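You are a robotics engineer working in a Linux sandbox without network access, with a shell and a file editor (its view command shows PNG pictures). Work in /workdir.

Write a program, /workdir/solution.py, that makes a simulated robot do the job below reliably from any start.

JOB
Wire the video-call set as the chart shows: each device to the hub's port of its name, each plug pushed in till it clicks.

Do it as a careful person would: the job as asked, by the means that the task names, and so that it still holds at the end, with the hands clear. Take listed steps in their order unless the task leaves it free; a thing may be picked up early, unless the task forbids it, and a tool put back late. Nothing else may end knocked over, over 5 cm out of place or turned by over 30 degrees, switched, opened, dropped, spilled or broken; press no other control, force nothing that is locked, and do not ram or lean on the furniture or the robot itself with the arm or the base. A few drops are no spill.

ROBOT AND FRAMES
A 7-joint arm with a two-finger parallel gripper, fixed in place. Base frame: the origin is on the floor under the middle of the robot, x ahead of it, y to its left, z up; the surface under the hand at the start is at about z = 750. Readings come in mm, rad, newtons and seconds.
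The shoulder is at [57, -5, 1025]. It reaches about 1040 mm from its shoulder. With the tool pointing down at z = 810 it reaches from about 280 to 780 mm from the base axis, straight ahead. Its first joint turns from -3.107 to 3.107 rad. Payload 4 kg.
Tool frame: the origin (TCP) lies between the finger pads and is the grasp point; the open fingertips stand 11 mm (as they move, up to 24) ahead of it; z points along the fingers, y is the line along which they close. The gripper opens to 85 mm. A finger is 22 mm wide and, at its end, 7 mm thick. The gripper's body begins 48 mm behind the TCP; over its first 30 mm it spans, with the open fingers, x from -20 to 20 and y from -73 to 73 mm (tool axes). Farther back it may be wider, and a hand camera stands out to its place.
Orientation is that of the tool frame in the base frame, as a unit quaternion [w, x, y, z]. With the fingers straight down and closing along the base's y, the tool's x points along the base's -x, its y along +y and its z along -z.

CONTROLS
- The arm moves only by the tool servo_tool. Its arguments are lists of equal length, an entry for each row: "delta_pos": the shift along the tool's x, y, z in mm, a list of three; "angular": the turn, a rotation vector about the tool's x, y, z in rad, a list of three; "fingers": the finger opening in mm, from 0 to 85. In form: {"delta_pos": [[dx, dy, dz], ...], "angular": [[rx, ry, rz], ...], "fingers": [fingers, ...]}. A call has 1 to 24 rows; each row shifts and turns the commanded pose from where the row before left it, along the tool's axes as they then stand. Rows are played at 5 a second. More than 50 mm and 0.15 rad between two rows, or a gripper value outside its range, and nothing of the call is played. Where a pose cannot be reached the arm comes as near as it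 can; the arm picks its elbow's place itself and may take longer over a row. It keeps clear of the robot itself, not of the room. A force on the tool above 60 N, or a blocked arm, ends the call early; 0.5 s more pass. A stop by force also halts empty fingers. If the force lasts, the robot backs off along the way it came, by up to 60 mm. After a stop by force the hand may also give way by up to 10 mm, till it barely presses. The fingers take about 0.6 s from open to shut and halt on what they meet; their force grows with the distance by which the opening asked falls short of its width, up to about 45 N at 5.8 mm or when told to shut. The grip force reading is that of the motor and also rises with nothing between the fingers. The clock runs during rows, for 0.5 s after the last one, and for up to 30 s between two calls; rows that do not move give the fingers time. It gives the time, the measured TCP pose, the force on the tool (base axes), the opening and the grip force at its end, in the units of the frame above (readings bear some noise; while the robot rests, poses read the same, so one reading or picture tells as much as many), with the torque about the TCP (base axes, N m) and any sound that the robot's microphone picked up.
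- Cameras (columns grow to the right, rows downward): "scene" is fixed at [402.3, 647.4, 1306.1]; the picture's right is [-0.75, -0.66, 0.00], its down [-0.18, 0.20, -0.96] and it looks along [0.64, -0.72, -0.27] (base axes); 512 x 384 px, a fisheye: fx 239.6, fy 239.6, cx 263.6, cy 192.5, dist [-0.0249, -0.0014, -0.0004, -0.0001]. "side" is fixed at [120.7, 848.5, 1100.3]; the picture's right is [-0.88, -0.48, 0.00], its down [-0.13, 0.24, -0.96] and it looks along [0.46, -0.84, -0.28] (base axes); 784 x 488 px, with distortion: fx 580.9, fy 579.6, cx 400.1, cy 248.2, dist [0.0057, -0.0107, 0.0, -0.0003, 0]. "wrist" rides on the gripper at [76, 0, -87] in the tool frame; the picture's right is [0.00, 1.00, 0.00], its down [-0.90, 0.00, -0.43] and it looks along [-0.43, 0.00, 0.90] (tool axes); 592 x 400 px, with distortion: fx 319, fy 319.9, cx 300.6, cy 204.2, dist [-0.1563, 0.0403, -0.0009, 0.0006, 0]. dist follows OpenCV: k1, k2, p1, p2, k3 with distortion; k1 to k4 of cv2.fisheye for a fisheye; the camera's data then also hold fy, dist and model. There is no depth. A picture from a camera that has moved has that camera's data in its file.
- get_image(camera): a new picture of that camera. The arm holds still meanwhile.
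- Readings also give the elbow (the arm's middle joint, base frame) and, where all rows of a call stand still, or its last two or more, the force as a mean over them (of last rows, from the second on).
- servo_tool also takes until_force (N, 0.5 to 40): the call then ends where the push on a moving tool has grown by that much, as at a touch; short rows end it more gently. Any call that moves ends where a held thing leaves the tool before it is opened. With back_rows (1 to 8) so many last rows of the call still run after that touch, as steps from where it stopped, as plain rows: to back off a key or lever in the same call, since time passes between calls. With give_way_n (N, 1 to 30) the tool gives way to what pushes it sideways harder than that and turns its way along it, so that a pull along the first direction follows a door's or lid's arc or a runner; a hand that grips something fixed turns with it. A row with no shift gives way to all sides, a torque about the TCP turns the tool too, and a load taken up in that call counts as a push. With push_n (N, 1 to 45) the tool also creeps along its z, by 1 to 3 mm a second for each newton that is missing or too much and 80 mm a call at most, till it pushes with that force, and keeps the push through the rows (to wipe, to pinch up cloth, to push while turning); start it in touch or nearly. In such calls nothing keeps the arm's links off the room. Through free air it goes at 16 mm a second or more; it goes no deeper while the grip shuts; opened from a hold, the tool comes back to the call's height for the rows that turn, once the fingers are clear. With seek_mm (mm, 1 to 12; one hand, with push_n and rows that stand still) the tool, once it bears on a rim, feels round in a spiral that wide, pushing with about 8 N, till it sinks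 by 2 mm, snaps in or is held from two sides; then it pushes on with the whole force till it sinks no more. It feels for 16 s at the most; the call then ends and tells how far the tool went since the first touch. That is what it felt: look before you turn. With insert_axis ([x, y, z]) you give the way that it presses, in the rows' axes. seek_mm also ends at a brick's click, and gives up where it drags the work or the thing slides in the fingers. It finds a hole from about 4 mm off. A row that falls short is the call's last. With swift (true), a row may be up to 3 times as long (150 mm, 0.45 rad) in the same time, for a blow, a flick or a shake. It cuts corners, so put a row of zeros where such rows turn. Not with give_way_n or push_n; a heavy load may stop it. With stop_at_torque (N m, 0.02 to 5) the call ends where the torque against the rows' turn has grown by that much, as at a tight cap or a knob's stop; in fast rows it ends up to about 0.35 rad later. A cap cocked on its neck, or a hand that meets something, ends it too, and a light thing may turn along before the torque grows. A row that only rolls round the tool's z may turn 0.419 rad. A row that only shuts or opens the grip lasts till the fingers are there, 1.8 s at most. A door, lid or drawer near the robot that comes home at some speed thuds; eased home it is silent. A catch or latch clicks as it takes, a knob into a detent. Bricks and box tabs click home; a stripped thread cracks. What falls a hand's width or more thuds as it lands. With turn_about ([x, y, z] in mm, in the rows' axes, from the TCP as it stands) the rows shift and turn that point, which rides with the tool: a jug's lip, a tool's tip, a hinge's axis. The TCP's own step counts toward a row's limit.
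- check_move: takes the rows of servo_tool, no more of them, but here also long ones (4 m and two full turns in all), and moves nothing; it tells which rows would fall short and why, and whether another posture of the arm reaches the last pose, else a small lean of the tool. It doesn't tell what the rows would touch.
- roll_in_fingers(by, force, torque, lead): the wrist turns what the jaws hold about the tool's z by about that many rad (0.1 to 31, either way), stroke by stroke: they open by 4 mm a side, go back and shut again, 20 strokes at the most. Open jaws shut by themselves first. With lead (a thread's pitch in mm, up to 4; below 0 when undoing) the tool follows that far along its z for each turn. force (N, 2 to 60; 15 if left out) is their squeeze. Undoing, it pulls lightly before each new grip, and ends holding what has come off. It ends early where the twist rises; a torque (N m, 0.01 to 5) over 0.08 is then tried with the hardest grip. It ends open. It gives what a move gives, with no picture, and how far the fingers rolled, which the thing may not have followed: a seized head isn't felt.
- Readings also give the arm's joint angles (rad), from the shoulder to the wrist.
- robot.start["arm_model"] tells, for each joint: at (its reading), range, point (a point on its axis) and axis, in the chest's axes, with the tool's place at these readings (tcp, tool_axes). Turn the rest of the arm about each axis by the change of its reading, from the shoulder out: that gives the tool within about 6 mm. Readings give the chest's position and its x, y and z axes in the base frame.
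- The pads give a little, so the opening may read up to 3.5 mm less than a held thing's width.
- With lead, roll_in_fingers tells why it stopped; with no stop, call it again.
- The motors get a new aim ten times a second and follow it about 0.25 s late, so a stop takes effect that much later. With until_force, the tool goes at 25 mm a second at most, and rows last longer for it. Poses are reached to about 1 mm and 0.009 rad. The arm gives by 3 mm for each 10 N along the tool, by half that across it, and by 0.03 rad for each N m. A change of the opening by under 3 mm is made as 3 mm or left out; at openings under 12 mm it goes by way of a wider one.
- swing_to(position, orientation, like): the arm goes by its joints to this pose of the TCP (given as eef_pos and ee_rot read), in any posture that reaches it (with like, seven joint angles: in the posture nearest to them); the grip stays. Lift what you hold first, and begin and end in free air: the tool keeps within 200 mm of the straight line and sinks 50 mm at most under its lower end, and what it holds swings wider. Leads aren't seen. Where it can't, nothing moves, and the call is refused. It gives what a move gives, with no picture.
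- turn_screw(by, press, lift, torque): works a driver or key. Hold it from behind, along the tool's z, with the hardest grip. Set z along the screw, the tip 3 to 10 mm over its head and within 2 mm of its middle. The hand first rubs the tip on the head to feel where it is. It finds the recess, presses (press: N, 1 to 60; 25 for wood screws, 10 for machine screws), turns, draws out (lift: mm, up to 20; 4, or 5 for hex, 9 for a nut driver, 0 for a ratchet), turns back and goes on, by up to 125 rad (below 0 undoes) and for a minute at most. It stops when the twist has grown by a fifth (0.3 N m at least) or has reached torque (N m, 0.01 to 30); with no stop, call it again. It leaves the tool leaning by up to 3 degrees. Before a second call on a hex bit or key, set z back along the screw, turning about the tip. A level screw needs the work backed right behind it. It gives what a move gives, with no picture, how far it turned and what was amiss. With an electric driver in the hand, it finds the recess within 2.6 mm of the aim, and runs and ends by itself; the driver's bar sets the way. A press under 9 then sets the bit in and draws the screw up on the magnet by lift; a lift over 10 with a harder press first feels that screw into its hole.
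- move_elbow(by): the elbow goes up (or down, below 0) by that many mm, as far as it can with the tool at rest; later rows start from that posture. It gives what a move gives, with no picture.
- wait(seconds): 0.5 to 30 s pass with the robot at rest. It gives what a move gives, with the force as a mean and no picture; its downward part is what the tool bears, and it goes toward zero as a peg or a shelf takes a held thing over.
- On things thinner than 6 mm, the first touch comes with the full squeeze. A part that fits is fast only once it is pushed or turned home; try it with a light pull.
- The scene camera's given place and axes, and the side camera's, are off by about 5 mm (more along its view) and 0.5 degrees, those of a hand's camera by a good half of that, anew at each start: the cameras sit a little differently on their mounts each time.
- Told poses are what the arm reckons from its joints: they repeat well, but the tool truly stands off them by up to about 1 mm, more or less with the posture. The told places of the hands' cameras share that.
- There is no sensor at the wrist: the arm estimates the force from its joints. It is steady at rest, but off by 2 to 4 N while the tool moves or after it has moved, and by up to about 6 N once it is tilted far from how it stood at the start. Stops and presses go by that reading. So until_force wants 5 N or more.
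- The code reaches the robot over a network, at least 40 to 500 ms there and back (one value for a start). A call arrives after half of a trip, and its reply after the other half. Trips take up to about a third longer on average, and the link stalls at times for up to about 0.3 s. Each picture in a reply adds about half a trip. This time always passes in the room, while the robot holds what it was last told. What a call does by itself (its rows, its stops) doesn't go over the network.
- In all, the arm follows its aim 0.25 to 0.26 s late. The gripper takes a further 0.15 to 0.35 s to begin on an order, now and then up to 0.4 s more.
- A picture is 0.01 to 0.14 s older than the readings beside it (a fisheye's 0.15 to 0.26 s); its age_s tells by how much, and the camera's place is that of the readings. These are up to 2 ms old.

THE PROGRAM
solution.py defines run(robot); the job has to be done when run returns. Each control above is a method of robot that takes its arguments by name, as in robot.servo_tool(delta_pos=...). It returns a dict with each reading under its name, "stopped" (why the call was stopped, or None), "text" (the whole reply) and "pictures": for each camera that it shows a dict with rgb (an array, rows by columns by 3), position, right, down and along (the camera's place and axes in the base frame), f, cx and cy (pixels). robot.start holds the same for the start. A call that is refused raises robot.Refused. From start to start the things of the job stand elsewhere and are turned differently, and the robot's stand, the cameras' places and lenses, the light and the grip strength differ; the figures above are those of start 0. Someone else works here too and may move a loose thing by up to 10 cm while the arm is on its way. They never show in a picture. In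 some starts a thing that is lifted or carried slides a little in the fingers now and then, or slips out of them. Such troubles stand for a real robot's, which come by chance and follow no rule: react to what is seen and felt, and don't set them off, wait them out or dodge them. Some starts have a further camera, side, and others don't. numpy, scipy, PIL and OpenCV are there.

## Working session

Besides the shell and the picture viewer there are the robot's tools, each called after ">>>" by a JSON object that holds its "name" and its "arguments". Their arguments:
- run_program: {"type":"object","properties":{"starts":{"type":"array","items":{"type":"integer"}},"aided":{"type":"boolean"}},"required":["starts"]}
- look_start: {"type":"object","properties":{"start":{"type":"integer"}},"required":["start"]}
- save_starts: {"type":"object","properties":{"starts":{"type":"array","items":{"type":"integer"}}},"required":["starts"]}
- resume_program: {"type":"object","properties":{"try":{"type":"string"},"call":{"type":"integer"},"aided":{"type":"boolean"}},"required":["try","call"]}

Start 0 reads:
clock: 0.0
eef_pos: [452.0, 84.5, 1074.5]
ee_rot: [0.0, 0.001, 1.0, 0.0]
contact_force: [0.0, 0.0, 0.0]
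moment: [0.0, 0.0, 0.0]
finger_gap: 85.0
grip_force: 0.1
joint angles: [-0.562, 0.422, -1.157, 1.494, 0.387, 1.477, 2.543]
elbow: [197.0, -97.0, 1411.0]
chest position: [0.0, -0.2, 1024.7]
chest axes: [[1.0, -0.0004, 0.0], [0.0004, 1.0, 0.0], [0.0, 0.0, 1.0]]
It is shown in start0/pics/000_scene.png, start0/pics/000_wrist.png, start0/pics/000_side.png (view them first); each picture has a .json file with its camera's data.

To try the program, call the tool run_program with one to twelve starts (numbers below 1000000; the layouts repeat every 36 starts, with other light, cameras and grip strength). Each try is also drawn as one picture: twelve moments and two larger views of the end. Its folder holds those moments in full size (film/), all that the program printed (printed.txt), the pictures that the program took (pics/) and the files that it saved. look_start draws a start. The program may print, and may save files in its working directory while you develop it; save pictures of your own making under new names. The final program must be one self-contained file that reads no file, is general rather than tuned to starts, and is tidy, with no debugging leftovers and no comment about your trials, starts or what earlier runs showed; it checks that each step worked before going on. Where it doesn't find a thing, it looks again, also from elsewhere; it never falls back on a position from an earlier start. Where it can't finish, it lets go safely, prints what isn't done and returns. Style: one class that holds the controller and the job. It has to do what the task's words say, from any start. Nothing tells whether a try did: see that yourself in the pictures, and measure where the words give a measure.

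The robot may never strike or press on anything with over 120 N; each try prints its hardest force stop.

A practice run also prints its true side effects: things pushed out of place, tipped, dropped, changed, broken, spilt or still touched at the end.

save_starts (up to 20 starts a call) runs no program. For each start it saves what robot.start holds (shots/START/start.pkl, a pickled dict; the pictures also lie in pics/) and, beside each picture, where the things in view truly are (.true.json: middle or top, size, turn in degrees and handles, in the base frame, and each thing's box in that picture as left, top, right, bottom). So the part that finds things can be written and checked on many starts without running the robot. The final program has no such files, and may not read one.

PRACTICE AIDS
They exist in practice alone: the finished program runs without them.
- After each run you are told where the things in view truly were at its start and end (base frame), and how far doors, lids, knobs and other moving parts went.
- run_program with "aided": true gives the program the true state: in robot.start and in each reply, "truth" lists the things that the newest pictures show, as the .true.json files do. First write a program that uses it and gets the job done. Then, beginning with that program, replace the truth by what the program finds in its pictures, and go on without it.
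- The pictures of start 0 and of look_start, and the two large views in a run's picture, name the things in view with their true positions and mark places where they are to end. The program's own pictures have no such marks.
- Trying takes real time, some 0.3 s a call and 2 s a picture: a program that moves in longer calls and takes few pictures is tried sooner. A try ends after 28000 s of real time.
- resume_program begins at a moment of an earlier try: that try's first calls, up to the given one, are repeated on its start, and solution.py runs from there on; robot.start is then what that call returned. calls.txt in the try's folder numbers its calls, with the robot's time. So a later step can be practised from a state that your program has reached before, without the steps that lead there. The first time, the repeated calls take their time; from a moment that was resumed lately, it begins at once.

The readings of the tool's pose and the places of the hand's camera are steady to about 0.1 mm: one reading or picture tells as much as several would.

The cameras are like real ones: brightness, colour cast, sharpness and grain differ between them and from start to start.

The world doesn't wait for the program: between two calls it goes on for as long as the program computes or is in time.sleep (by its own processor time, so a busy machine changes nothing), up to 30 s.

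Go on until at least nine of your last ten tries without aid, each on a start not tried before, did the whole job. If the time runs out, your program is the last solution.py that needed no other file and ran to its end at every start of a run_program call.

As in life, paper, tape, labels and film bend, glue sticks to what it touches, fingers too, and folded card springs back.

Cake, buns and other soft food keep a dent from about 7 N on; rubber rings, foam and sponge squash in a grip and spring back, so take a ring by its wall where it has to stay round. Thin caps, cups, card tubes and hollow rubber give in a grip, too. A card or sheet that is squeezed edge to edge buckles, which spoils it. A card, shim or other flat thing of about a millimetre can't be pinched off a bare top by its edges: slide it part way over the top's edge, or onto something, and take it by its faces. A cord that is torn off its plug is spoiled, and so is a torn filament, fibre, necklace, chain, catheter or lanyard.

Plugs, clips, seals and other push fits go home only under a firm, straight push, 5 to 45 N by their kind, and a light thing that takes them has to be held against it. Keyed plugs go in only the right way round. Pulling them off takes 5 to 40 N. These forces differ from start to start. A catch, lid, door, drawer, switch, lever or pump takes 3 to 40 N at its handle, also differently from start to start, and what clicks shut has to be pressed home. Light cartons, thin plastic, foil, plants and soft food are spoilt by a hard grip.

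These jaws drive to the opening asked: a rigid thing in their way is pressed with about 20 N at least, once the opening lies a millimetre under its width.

```bash
cd /workdir; ls -laR . | head -50; cat start0/pics/*.json; nproc; free -g; python3 -c "import cv2, numpy, scipy; print(cv2.__version__, numpy.__version__, scipy.__version__)"; pip list 2>/dev/null
```

```text
.:
total 16
drwxr-xr-x  4 agent agent 4096 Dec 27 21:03 .
drwxr-xr-x 22 root  root  4096 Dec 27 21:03 ..
drwxr-xr-x  2 agent agent 4096 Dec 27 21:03 pics
drwxr-xr-x  3 agent agent 4096 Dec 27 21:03 start0

./pics:
total 8
drwxr-xr-x 2 agent agent 4096 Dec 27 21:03 .
drwxr-xr-x 4 agent agent 4096 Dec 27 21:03 ..

./start0:
total 12
drwxr-xr-x 3 agent agent 4096 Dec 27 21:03 .
drwxr-xr-x 4 agent agent 4096 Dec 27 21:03 ..
drwxr-xr-x 2 agent agent 4096 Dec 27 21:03 pics

./start0/pics:
total 1200
drwxr-xr-x 2 agent agent   4096 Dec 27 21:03 .
drwxr-xr-x 3 agent agent   4096 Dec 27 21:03 ..
-rw-r--r-- 1 agent agent    274 Jan  1  1970 000_scene.json
-rw-r--r-- 1 agent agent 292446 Jan  1  1970 000_scene.png
-rw-r--r-- 1 agent agent    273 Jan  1  1970 000_side.json
-rw-r--r-- 1 agent agent 605994 Jan  1  1970 000_side.png
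-rw-r--r-- 1 agent agent    271 Jan  1  1970 000_wrist.json
-rw-r--r-- 1 agent agent 307154 Jan  1  1970 000_wrist.png
{"position": [402.3, 647.4, 1306.1], "right": [-0.7492, -0.6623, 0.0], "down": [-0.1795, 0.203, -0.9626], "along": [0.6376, -0.7212, -0.271], "f": 239.6, "cx": 263.6, "cy": 192.5, "fy": 239.6, "dist": [-0.0249, -0.0014, -0.0004, -0.0001], "model": "fisheye", "age_s": 0.175}{"position": [120.7, 848.5, 1100.3], "right": [-0.8789, -0.4769, 0.0], "down": [-0.1323, 0.2438, -0.9607], "along": [0.4582, -0.8444, -0.2774], "f": 580.9, "cx": 400.1, "cy": 248.2, "fy": 579.6, "dist": [0.0057, -0.0107, 0.0, -0.0003, 0], "model": "radial", "age_s": 0.111}{"position": [375.6, 84.0, 1160.1], "right": [0.0009, 1.0, 0.0018], "down": [0.9028, -0.0016, 0.4301], "along": [0.4301, 0.0011, -0.9028], "f": 319.0, "cx": 300.6, "cy": 204.2, "fy": 319.9, "dist": [-0.1563, 0.0403, -0.0009, 0.0006, 0], "model": "radial", "age_s": 0.038}2
               total        used        free      shared  buff/cache   available
Mem:               3           0           3           0           0           3
Swap:              0           0           0
4.12.0 2.3.5 1.16.1
```

View /workdir/start0/pics/000_scene.png

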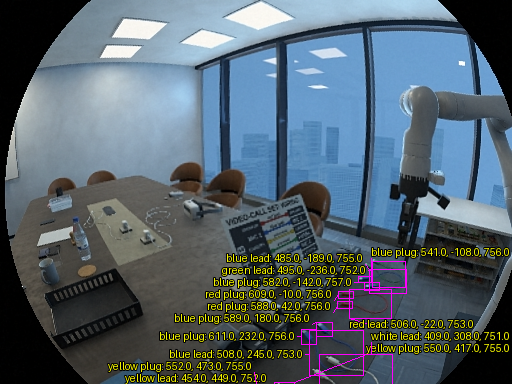

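View /workdir/start0/pics/000_wrist.png

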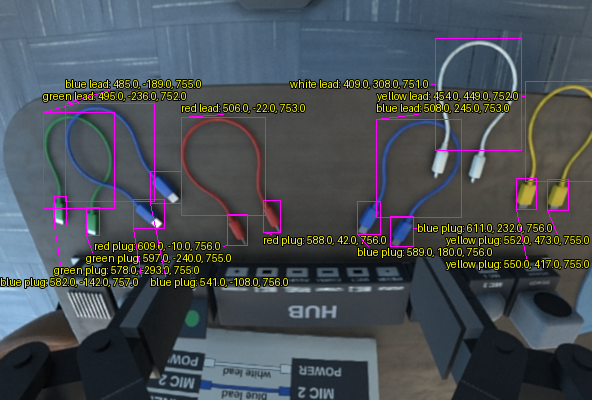

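View /workdir/start0/pics/000_side.png

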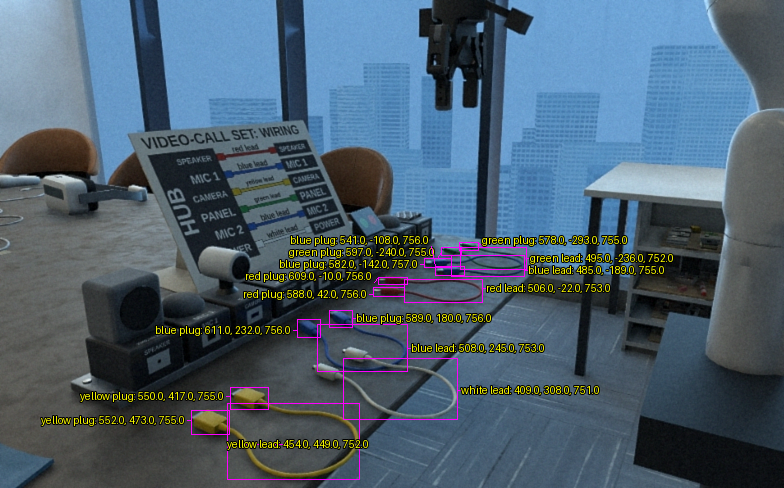

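>>> {"name": "save_starts", "arguments": {"starts": [0,1,2,3,4,5,6,7,8,9,10,11,12,13,14,15,16,17]}}

```text
shots/0: start.pkl, pics/000_scene.true.json, pics/000_wrist.true.json, pics/000_side.true.json
shots/1: start.pkl, pics/000_scene.true.json, pics/000_wrist.true.json, pics/000_side.true.json
shots/2: start.pkl, pics/000_scene.true.json, pics/000_wrist.true.json, pics/000_side.true.json
shots/3: start.pkl, pics/000_scene.true.json, pics/000_wrist.true.json, pics/000_side.true.json
shots/4: start.pkl, pics/000_scene.true.json, pics/000_wrist.true.json, pics/000_side.true.json
shots/5: start.pkl, pics/000_scene.true.json, pics/000_wrist.true.json, pics/000_side.true.json
shots/6: start.pkl, pics/000_scene.true.json, pics/000_wrist.true.json, pics/000_side.true.json
shots/7: start.pkl, pics/000_scene.true.json, pics/000_wrist.true.json, pics/000_side.true.json
shots/8: start.pkl, pics/000_scene.true.json, pics/000_wrist.true.json, pics/000_side.true.json
shots/9: start.pkl, pics/000_scene.true.json, pics/000_wrist.true.json, pics/000_side.true.json
shots/10: start.pkl, pics/000_scene.true.json, pics/000_wrist.true.json, pics/000_side.true.json
shots/11: start.pkl, pics/000_scene.true.json, pics/000_wrist.true.json, pics/000_side.true.json
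shots/12: start.pkl, pics/000_scene.true.json, pics/000_wrist.true.json, pics/000_side.true.json
shots/13: start.pkl, pics/000_scene.true.json, pics/000_wrist.true.json, pics/000_side.true.json
shots/14: start.pkl, pics/000_scene.true.json, pics/000_wrist.true.json, pics/000_side.true.json
shots/15: start.pkl, pics/000_scene.true.json, pics/000_wrist.true.json, pics/000_side.true.json
shots/16: start.pkl, pics/000_scene.true.json, pics/000_wrist.true.json, pics/000_side.true.json
shots/17: start.pkl, pics/000_scene.true.json, pics/000_wrist.true.json, pics/000_side.true.json
```

>>> {"name": "look_start", "arguments": {"start": 1}}

```text
clock: 0.0
eef_pos: [414.5, -193.6, 1081.6]
ee_rot: [0.0, 0.0, 1.0, 0.0]
contact_force: [0.0, 0.0, 0.0]
moment: [0.0, 0.0, 0.0]
finger_gap: 85.0
grip_force: 0.1
joint angles: [-0.002, 0.243, 0.656, 1.508, -0.148, 1.44, -2.48]
elbow: [165.1, -7.0, 1432.0]
chest position: [-0.1, -0.0, 1025.0]
chest axes: [[1.0, 0.0, 0.0], [0.0, 1.0, 0.0], [0.0, 0.0, 1.0]]
pictures: runs/002_start1/pics/000_scene.png, runs/002_start1/pics/000_wrist.png, runs/002_start1/pics/000_side.png
```

View /workdir/runs/002_start1/pics/000_side.png

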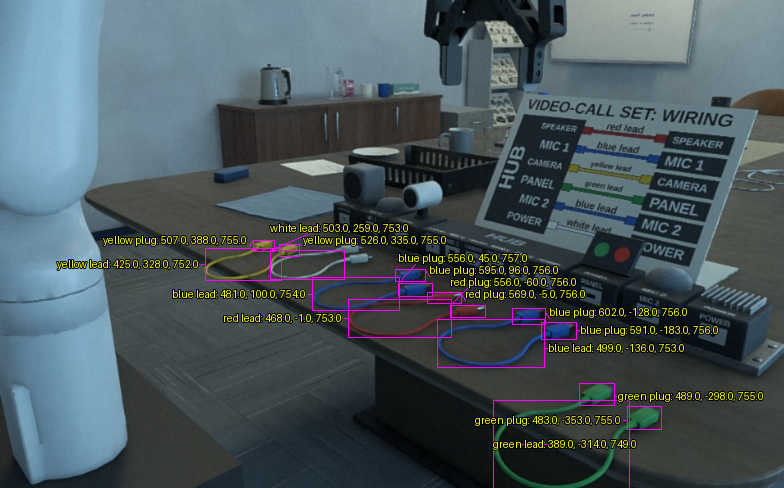

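View /workdir/runs/002_start1/pics/000_wrist.png

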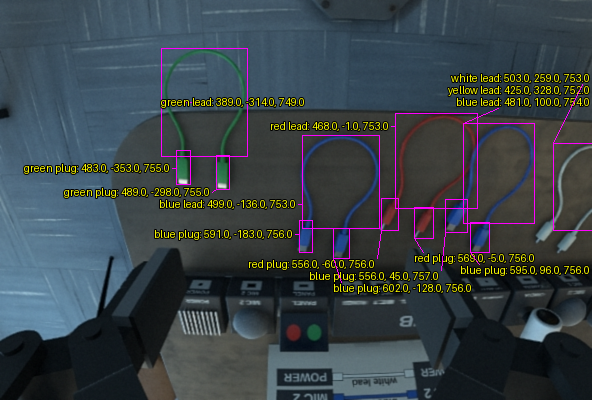

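>>> {"name": "save_starts", "arguments": {"starts": [18,19,20,21,22,23,24,25,26,27,28,29,30,31,32,33,34,35]}}

```text
shots/18: start.pkl, pics/000_scene.true.json, pics/000_wrist.true.json, pics/000_side.true.json
shots/19: start.pkl, pics/000_scene.true.json, pics/000_wrist.true.json, pics/000_side.true.json
shots/20: start.pkl, pics/000_scene.true.json, pics/000_wrist.true.json, pics/000_side.true.json
shots/21: start.pkl, pics/000_scene.true.json, pics/000_wrist.true.json, pics/000_side.true.json
shots/22: start.pkl, pics/000_scene.true.json, pics/000_wrist.true.json, pics/000_side.true.json
shots/23: start.pkl, pics/000_scene.true.json, pics/000_wrist.true.json, pics/000_side.true.json
shots/24: start.pkl, pics/000_scene.true.json, pics/000_wrist.true.json, pics/000_side.true.json
shots/25: start.pkl, pics/000_scene.true.json, pics/000_wrist.true.json, pics/000_side.true.json
shots/26: start.pkl, pics/000_scene.true.json, pics/000_wrist.true.json, pics/000_side.true.json
shots/27: start.pkl, pics/000_scene.true.json, pics/000_wrist.true.json, pics/000_side.true.json
shots/28: start.pkl, pics/000_scene.true.json, pics/000_wrist.true.json, pics/000_side.true.json
shots/29: start.pkl, pics/000_scene.true.json, pics/000_wrist.true.json, pics/000_side.true.json
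shots/30: start.pkl, pics/000_scene.true.json, pics/000_wrist.true.json, pics/000_side.true.json
shots/31: start.pkl, pics/000_scene.true.json, pics/000_wrist.true.json, pics/000_side.true.json
shots/32: start.pkl, pics/000_scene.true.json, pics/000_wrist.true.json, pics/000_side.true.json
shots/33: start.pkl, pics/000_scene.true.json, pics/000_wrist.true.json, pics/000_side.true.json
shots/34: start.pkl, pics/000_scene.true.json, pics/000_wrist.true.json, pics/000_side.true.json
shots/35: start.pkl, pics/000_scene.true.json, pics/000_wrist.true.json, pics/000_side.true.json
```

```bash
cd /workdir; mkdir -p tmp; cat > tmp/mont.py <<'E'
import cv2, numpy as np, sys, os
def mont(files, cols, out, scale=1.0, labels=None):
    ims=[cv2.imread(f) if isinstance(f,str) else f for f in files]
    ims=[cv2.resize(i,None,fx=scale,fy=scale,interpolation=cv2.INTER_AREA if scale<1 else cv2.INTER_CUBIC) for i in ims]
    h=max(i.shape[0] for i in ims); w=max(i.shape[1] for i in ims)
    rows=(len(ims)+cols-1)//cols
    M=np.zeros((rows*h,cols*w,3),np.uint8)
    for k,i in enumerate(ims):
        r,c=divmod(k,cols); M[r*h:r*h+i.shape[0],c*w:c*w+i.shape[1]]=i
        if labels: cv2.putText(M,str(labels[k]),(c*w+5,r*h+20),0,0.6,(0,255,255),2)
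    cv2.imwrite(out,M)
E
python3 -c "
import sys; sys.path.insert(0,'tmp')
from mont import *
mont([f'shots/{i}/pics/000_side.png' for i in range(2,8)],2,'tmp/a.png',1,list(range(2,8)))
mont([f'shots/{i}/pics/000_wrist.png' for i in range(2,14)],3,'tmp/b.png',1,list(range(2,14)))
"
```

```text
(no output)
```

View /workdir/tmp/a.png

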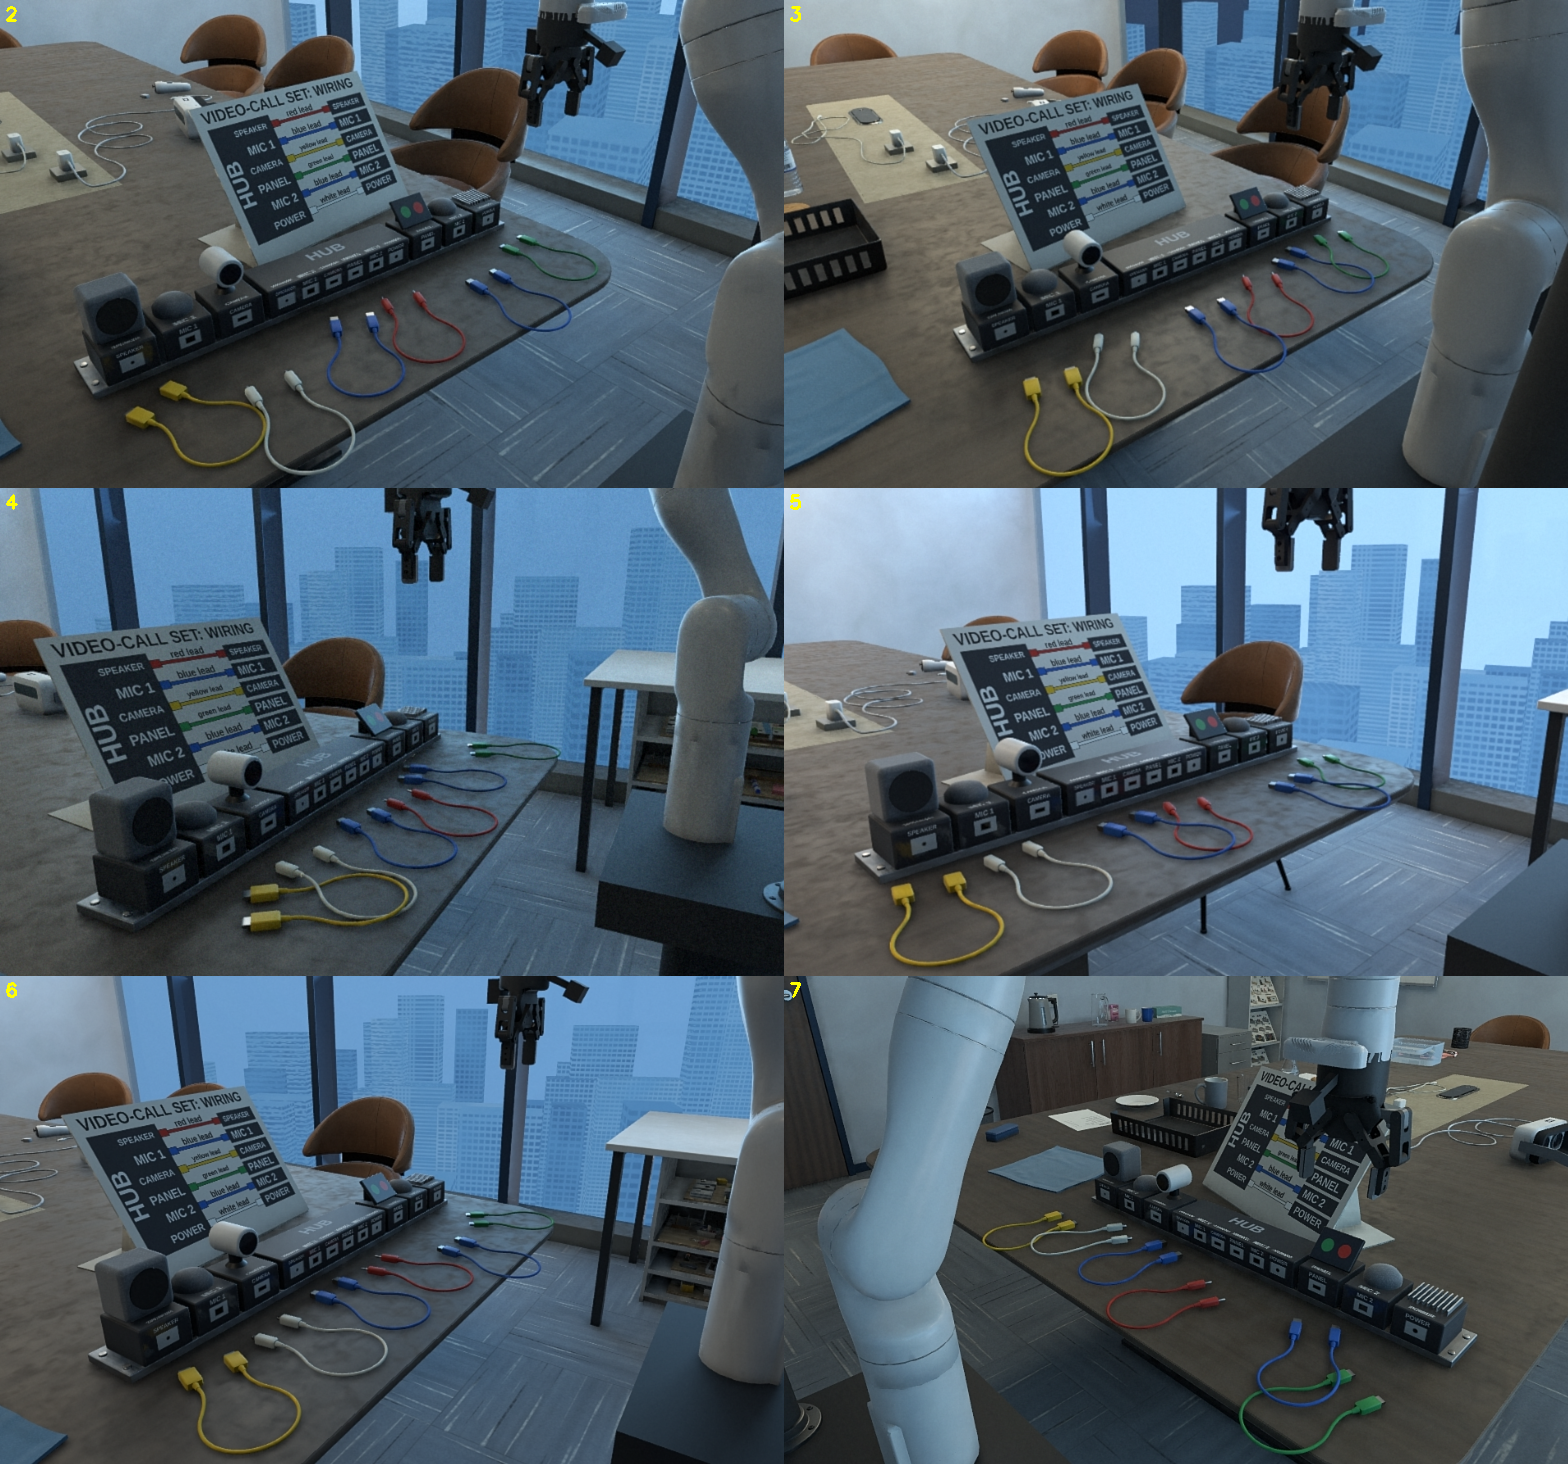

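View /workdir/tmp/b.png

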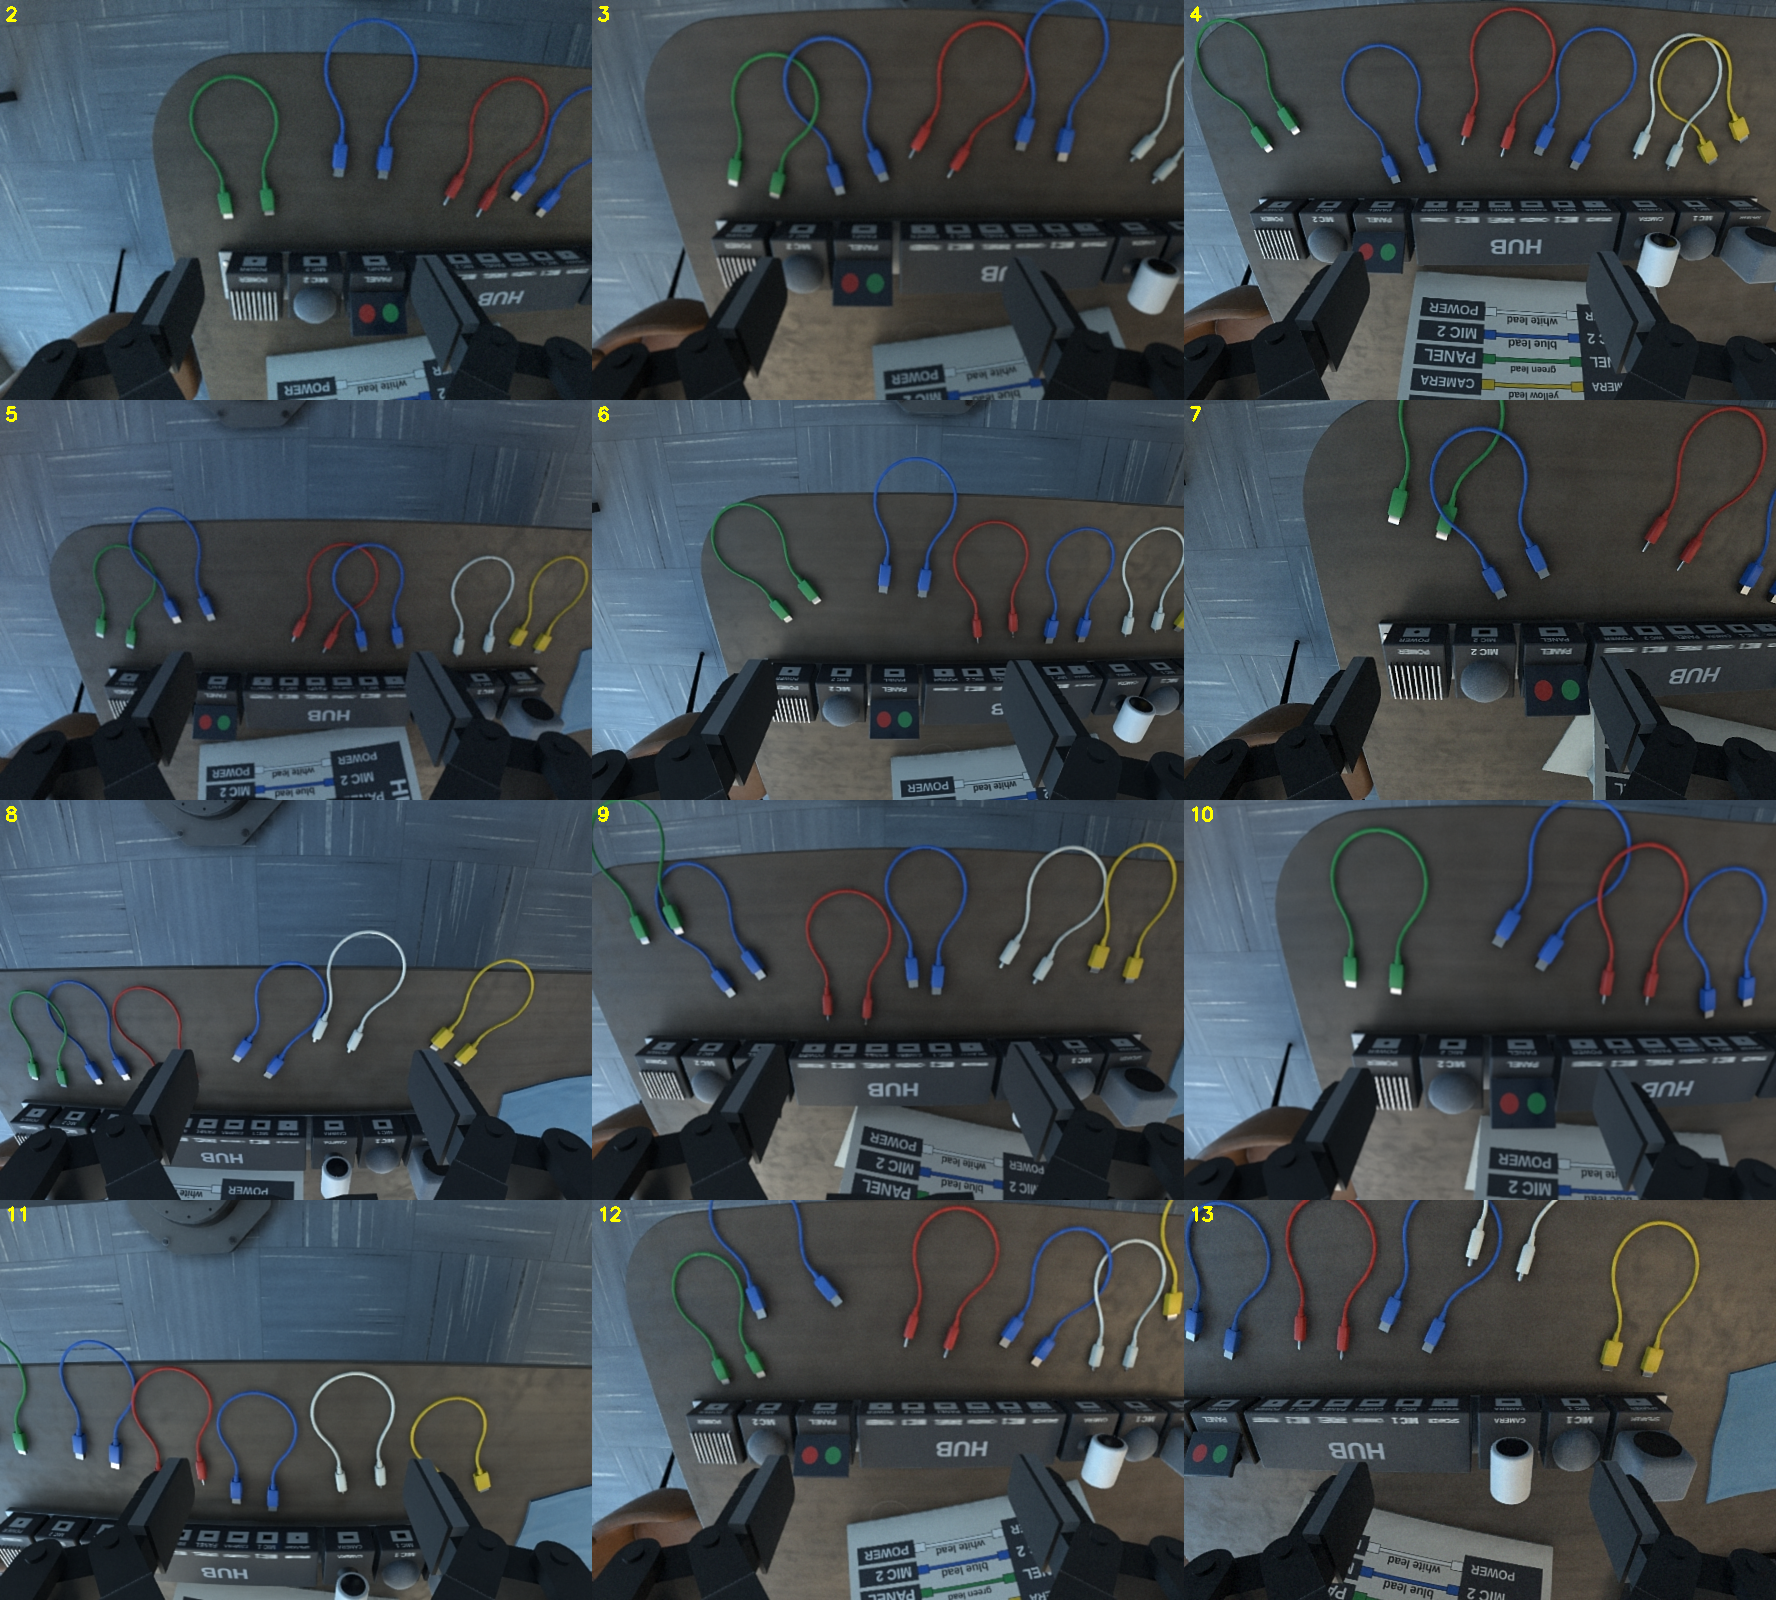

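```bash
cd /workdir; python3 -c "
import sys; sys.path.insert(0,'tmp')
from mont import *
mont([f'shots/{i}/pics/000_wrist.png' for i in range(14,36)],4,'tmp/b.png',0.8,list(range(14,36)))
"
python3 - <<'E'
import json,pickle,numpy as np
for s in range(36):
    d=pickle.load(open(f'shots/{s}/start.pkl','rb'))
    th={}
    for c in ('wrist','scene','side'):
        for t in json.load(open(f'shots/{s}/pics/000_{c}.true.json'))['things']:
            th[(t['name'],tuple(t['centre']))]=t
    names=sorted(set(k[0] for k in th))
    pl=sorted([t for t in th.values() if 'plug' in t['name']],key=lambda t:t['centre'][1])
    w=d['pictures']['wrist']
    print(s,d['eef_pos'],w['rgb'].shape,w['f'],' '.join(f"{t['name'][0]}({t['centre'][0]:.0f},{t['centre'][1]:.0f},{t['centre'][2]:.0f},{t['yaw']:.0f})" for t in pl))
print(names)
E
```

```text
0 [452.0, 84.5, 1074.5] (400, 592, 3) 319.0 g(578,-293,755,-109) g(597,-240,755,-108) b(582,-142,757,-50) b(541,-108,756,-54) r(609,-10,756,-68) r(588,42,756,-68) b(589,180,756,-113) b(611,232,756,-113) y(550,417,755,-92) y(552,473,755,-92)
1 [414.5, -193.6, 1081.6] (400, 592, 3) 319.0 g(483,-353,755,-97) g(489,-298,755,-97) b(591,-183,756,-101) b(602,-128,756,-101) r(556,-60,756,-109) r(569,-5,756,-109) b(556,45,757,-107) b(595,96,756,-100) y(526,335,755,-70) y(507,388,755,-70)
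2 [491.9, -231.4, 1044.0] (400, 592, 3) 319.0 g(589,-333,755,-85) g(584,-278,755,-85) b(528,-186,756,-93) b(530,-130,756,-93) r(568,-31,756,-109) r(587,22,756,-109) b(562,72,756,-118) b(588,121,756,-118) y(609,365,755,-67) y(587,417,755,-67)
3 [435.4, -147.3, 1052.5] (400, 592, 3) 319.0 g(490,-356,755,-110) g(509,-300,755,-111) b(500,-222,756,-78) b(483,-168,756,-70) r(454,-115,756,-117) r(479,-66,756,-117) b(441,13,757,-98) b(454,69,756,-93) y(441,298,755,-104) y(455,353,755,-104)
4 [447.7, 104.8, 1096.3] (400, 592, 3) 319.0 g(467,-220,755,-64) g(442,-169,755,-64) b(516,-26,756,-74) b(500,28,756,-74) r(461,85,756,-107) r(478,138,756,-107) b(476,188,756,-112) b(496,241,756,-112) y(490,435,755,-51) y(454,479,755,-53)
5 [399.1, 153.3, 1112.9] (400, 592, 3) 319.0 g(576,-190,755,-112) g(597,-138,755,-110) b(543,-53,757,-75) b(538,5,756,-75) r(579,150,756,-113) r(601,202,756,-114) b(596,252,757,-75) b(591,312,756,-75) y(598,538,755,-103) y(611,593,755,-103)
6 [437.5, -140.4, 1092.5] (400, 592, 3) 319.0 g(570,-307,755,-57) g(539,-260,755,-57) b(517,-149,756,-97) b(524,-94,756,-97) r(602,-10,756,-80) r(592,46,756,-80) b(603,110,756,-89) b(602,166,756,-89) y(588,357,755,-110) y(607,410,755,-110)
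7 [498.9, -215.0, 1021.1] (400, 592, 3) 319.0 g(467,-308,755,-109) g(485,-256,755,-110) b(557,-204,756,-62) b(531,-155,756,-62) r(497,-16,756,-114) r(520,35,756,-114) b(551,134,756,-104) b(564,189,756,-104) y(498,379,755,-96) y(504,435,755,-96)
8 [344.2, 278.9, 1069.7] (400, 592, 3) 319.0 g(587,-191,755,-103) g(599,-137,755,-101) b(584,-68,756,-77) b(572,-14,756,-77) r(596,53,756,-73) r(579,106,756,-73) b(532,194,756,-123) b(563,241,756,-123) y(514,497,755,-123) y(545,544,755,-123)
9 [490.0, 51.9, 1068.5] (400, 592, 3) 319.0 g(488,-298,755,-80) g(477,-242,756,-79) b(570,-188,756,-62) b(545,-138,756,-63) r(609,-41,756,-93) r(615,15,756,-97) b(558,76,756,-85) b(569,111,756,-92) y(538,338,756,-96) y(554,399,755,-92)
10 [487.7, -27.7, 1021.6] (400, 592, 3) 319.0 g(527,-186,755,-99) g(537,-131,755,-99) b(479,-3,756,-119) b(506,46,756,-119) r(546,119,756,-90) r(548,175,756,-90) b(567,261,756,-72) b(550,315,756,-72) y(525,532,756,-75) y(509,586,755,-72)
11 [318.8, 312.8, 1024.6] (400, 592, 3) 319.0 g(460,-162,755,-103) g(472,-107,755,-103) b(473,-3,756,-105) b(488,51,756,-105) r(528,108,756,-98) r(513,174,756,-91) b(545,221,756,-95) b(559,274,756,-93) y(559,535,755,-64) y(534,586,755,-64)
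12 [451.3, -89.1, 1087.9] (400, 592, 3) 319.0 g(516,-343,755,-78) g(506,-289,755,-71) b(421,-271,756,-75) b(411,-176,756,-53) r(462,-70,756,-106) r(478,-16,756,-106) b(464,67,756,-118) b(490,116,756,-118) y(418,302,755,-78) y(407,357,755,-78)
13 [478.0, 154.6, 1043.5] (400, 592, 3) 319.0 g(493,-402,755,-76) g(480,-348,755,-76) b(460,-220,756,-118) b(487,-171,756,-119) r(476,-70,756,-105) r(491,-16,756,-105) b(459,49,756,-118) b(485,98,756,-118) y(509,313,755,-98) y(516,369,755,-98)
14 [468.0, -277.6, 1054.7] (400, 592, 3) 319.0 g(584,-337,755,-125) g(616,-291,755,-125) b(545,-255,756,-127) b(575,-209,757,-127) r(605,-149,756,-84) r(599,-93,756,-84) b(586,29,756,-66) b(563,80,756,-66) y(579,289,755,-80) y(569,344,755,-80)
15 [405.0, 118.7, 1050.6] (400, 592, 3) 319.0 g(424,-354,755,-114) g(446,-303,755,-110) b(534,-260,756,-92) b(536,-204,756,-92) r(496,-62,756,-81) r(488,-7,756,-81) b(559,74,756,-91) b(560,130,756,-91) y(511,345,755,-109) y(529,398,755,-109)
16 [506.8, 63.8, 1036.0] (400, 592, 3) 319.0 g(563,-368,755,-93) g(567,-312,755,-94) b(547,-148,756,-72) b(530,-94,756,-72) r(531,-38,756,-95) r(536,18,756,-95) b(558,123,756,-84) b(552,179,756,-84) y(553,410,755,-77) y(541,465,755,-77)
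17 [186.0, 377.1, 1049.5] (400, 592, 3) 319.0 g(507,-312,755,-92) g(509,-256,755,-92) b(409,-107,756,-103) b(421,-52,757,-101) r(463,13,756,-68) r(442,65,756,-68) b(470,119,756,-112) b(491,171,756,-112) y(408,430,755,-77) y(396,484,755,-77)
18 [382.7, 253.6, 1023.9] (400, 592, 3) 319.0 g(416,-348,755,-94) g(420,-292,755,-94) b(462,-238,756,-101) b(473,-183,756,-101) r(453,-65,756,-74) r(438,-11,756,-74) b(467,52,756,-89) b(466,108,756,-89) y(404,322,755,-87) y(401,378,755,-87)
19 [258.2, 404.8, 1051.9] (400, 592, 3) 319.0 g(436,-307,755,-120) g(464,-259,755,-120) b(434,-141,756,-67) b(412,-89,756,-67) r(457,33,756,-84) r(451,89,756,-84) b(446,156,756,-111) b(466,209,757,-111) y(473,449,755,-95) y(478,505,755,-95)
20 [420.4, 185.2, 1044.0] (400, 592, 3) 319.0 g(639,-291,755,-89) g(638,-235,755,-89) b(602,-141,756,-110) b(621,-89,756,-110) r(600,-18,756,-123) r(633,28,756,-125) b(639,103,757,-81) b(624,143,756,-87) y(620,366,755,-54) y(589,413,755,-55)
21 [413.9, 200.0, 1023.5] (400, 592, 3) 319.0 g(456,-251,755,-67) g(434,-200,755,-67) b(485,-102,756,-79) b(475,-47,756,-79) r(514,20,756,-109) r(533,73,756,-109) b(528,169,756,-107) b(545,222,756,-107) y(560,472,755,-90) y(559,528,755,-90)
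22 [450.9, -26.7, 1054.2] (400, 592, 3) 319.0 g(447,-177,755,-120) g(475,-129,755,-120) b(539,-65,756,-68) b(519,-13,756,-68) r(561,69,756,-52) r(527,113,756,-52) b(554,265,756,-75) b(540,319,756,-75) y(540,547,755,-109) y(559,600,755,-109)
23 [231.2, 397.7, 1024.3] (400, 592, 3) 319.0 g(515,-151,755,-76) g(501,-96,755,-76) b(545,-2,756,-70) b(526,50,756,-70) r(568,115,756,-120) r(591,164,756,-120) b(590,246,757,-95) b(604,298,756,-94) y(494,495,755,-124) y(525,542,755,-124)
24 [456.9, -49.4, 1041.1] (400, 592, 3) 319.0 g(525,-267,755,-104) g(538,-213,755,-104) b(620,-146,756,-116) b(645,-95,756,-114) r(617,21,756,-51) r(586,69,756,-51) b(649,127,756,-103) b(662,181,756,-103) y(605,439,755,-125) y(636,485,755,-125)
25 [451.0, -85.6, 1091.1] (400, 592, 3) 319.0 g(635,-353,755,-101) g(646,-298,755,-101) b(611,-258,757,-76) b(597,-203,756,-78) r(620,-112,756,-93) r(623,-56,756,-93) b(642,3,756,-109) b(661,56,756,-109) y(648,347,755,-64) y(624,397,755,-64)
26 [528.0, -23.0, 1035.1] (400, 592, 3) 319.0 g(457,-245,755,-96) g(463,-189,755,-96) b(431,-112,756,-123) b(462,-65,756,-123) r(440,30,756,-102) r(452,85,756,-102) b(468,177,756,-111) b(488,229,756,-112) y(466,403,755,-89) y(465,459,755,-89)
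27 [525.0, 138.1, 1092.0] (400, 592, 3) 319.0 g(450,-263,755,-109) g(474,-215,756,-108) b(485,-131,756,-62) b(451,-87,756,-65) r(509,14,756,-93) r(512,70,756,-93) b(480,185,756,-94) b(484,241,756,-94) y(431,409,756,-74) y(417,465,755,-75)
28 [422.3, 293.4, 1029.0] (400, 592, 3) 319.0 g(624,-342,755,-105) g(634,-287,755,-107) b(644,-230,757,-94) b(646,-173,756,-89) r(615,-45,756,-57) r(585,3,756,-57) b(620,89,756,-66) b(576,123,756,-65) y(554,367,755,-118) y(581,416,755,-118)
29 [490.6, -18.7, 1066.3] (400, 592, 3) 319.0 g(587,-260,755,-89) g(586,-204,755,-89) b(602,-135,756,-94) b(606,-80,756,-93) r(599,-28,756,-73) r(583,25,756,-72) b(581,137,756,-109) b(599,190,756,-109) y(482,398,755,-117) y(507,448,755,-117)
30 [460.1, -5.7, 1056.0] (400, 592, 3) 319.0 g(649,-350,755,-77) g(636,-295,755,-77) b(612,-167,756,-125) b(644,-121,756,-125) r(647,-43,757,-89) r(634,15,757,-88) b(643,67,756,-62) b(614,115,756,-61) y(644,418,755,-112) y(665,470,755,-112)
31 [332.6, 317.8, 1101.3] (400, 592, 3) 319.0 g(564,-372,755,-81) g(555,-317,755,-81) b(488,-206,756,-100) b(497,-151,756,-100) r(520,-56,756,-96) r(521,1,756,-93) b(505,59,756,-73) b(487,114,756,-66) y(432,339,755,-75) y(418,393,756,-75)
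32 [419.1, 188.9, 1060.5] (400, 592, 3) 319.0 g(555,-188,755,-61) g(527,-139,755,-61) b(484,-54,756,-102) b(495,1,756,-102) r(532,111,756,-115) r(555,162,756,-115) b(495,210,756,-108) b(513,264,757,-108) y(457,491,755,-103) y(470,545,755,-103)
33 [220.0, 403.5, 1031.5] (400, 592, 3) 319.0 g(567,-308,755,-60) g(538,-260,755,-60) b(571,-139,756,-128) b(607,-96,756,-130) r(584,-8,756,-72) r(567,46,756,-72) b(599,127,756,-88) b(597,183,756,-88) y(590,435,755,-117) y(616,485,755,-117)
34 [420.0, 58.0, 1091.7] (400, 592, 3) 319.0 g(549,-97,755,-105) g(561,-43,755,-105) b(471,-7,760,-57) b(439,34,756,-58) r(542,71,756,-102) r(554,126,756,-102) b(547,218,756,-102) b(559,273,756,-102) y(552,540,755,-81) y(544,596,755,-81)
35 [244.7, 285.5, 1127.7] (400, 592, 3) 319.0 g(531,-223,755,-126) g(562,-177,755,-125) b(488,-128,758,-73) b(472,-74,756,-73) r(565,-18,756,-71) r(547,35,756,-71) b(525,97,756,-72) b(508,150,756,-72) y(503,410,755,-125) y(535,456,755,-125)
['blue lead', 'blue plug', 'green lead', 'green plug', 'red lead', 'red plug', 'white lead', 'yellow lead', 'yellow plug']
```

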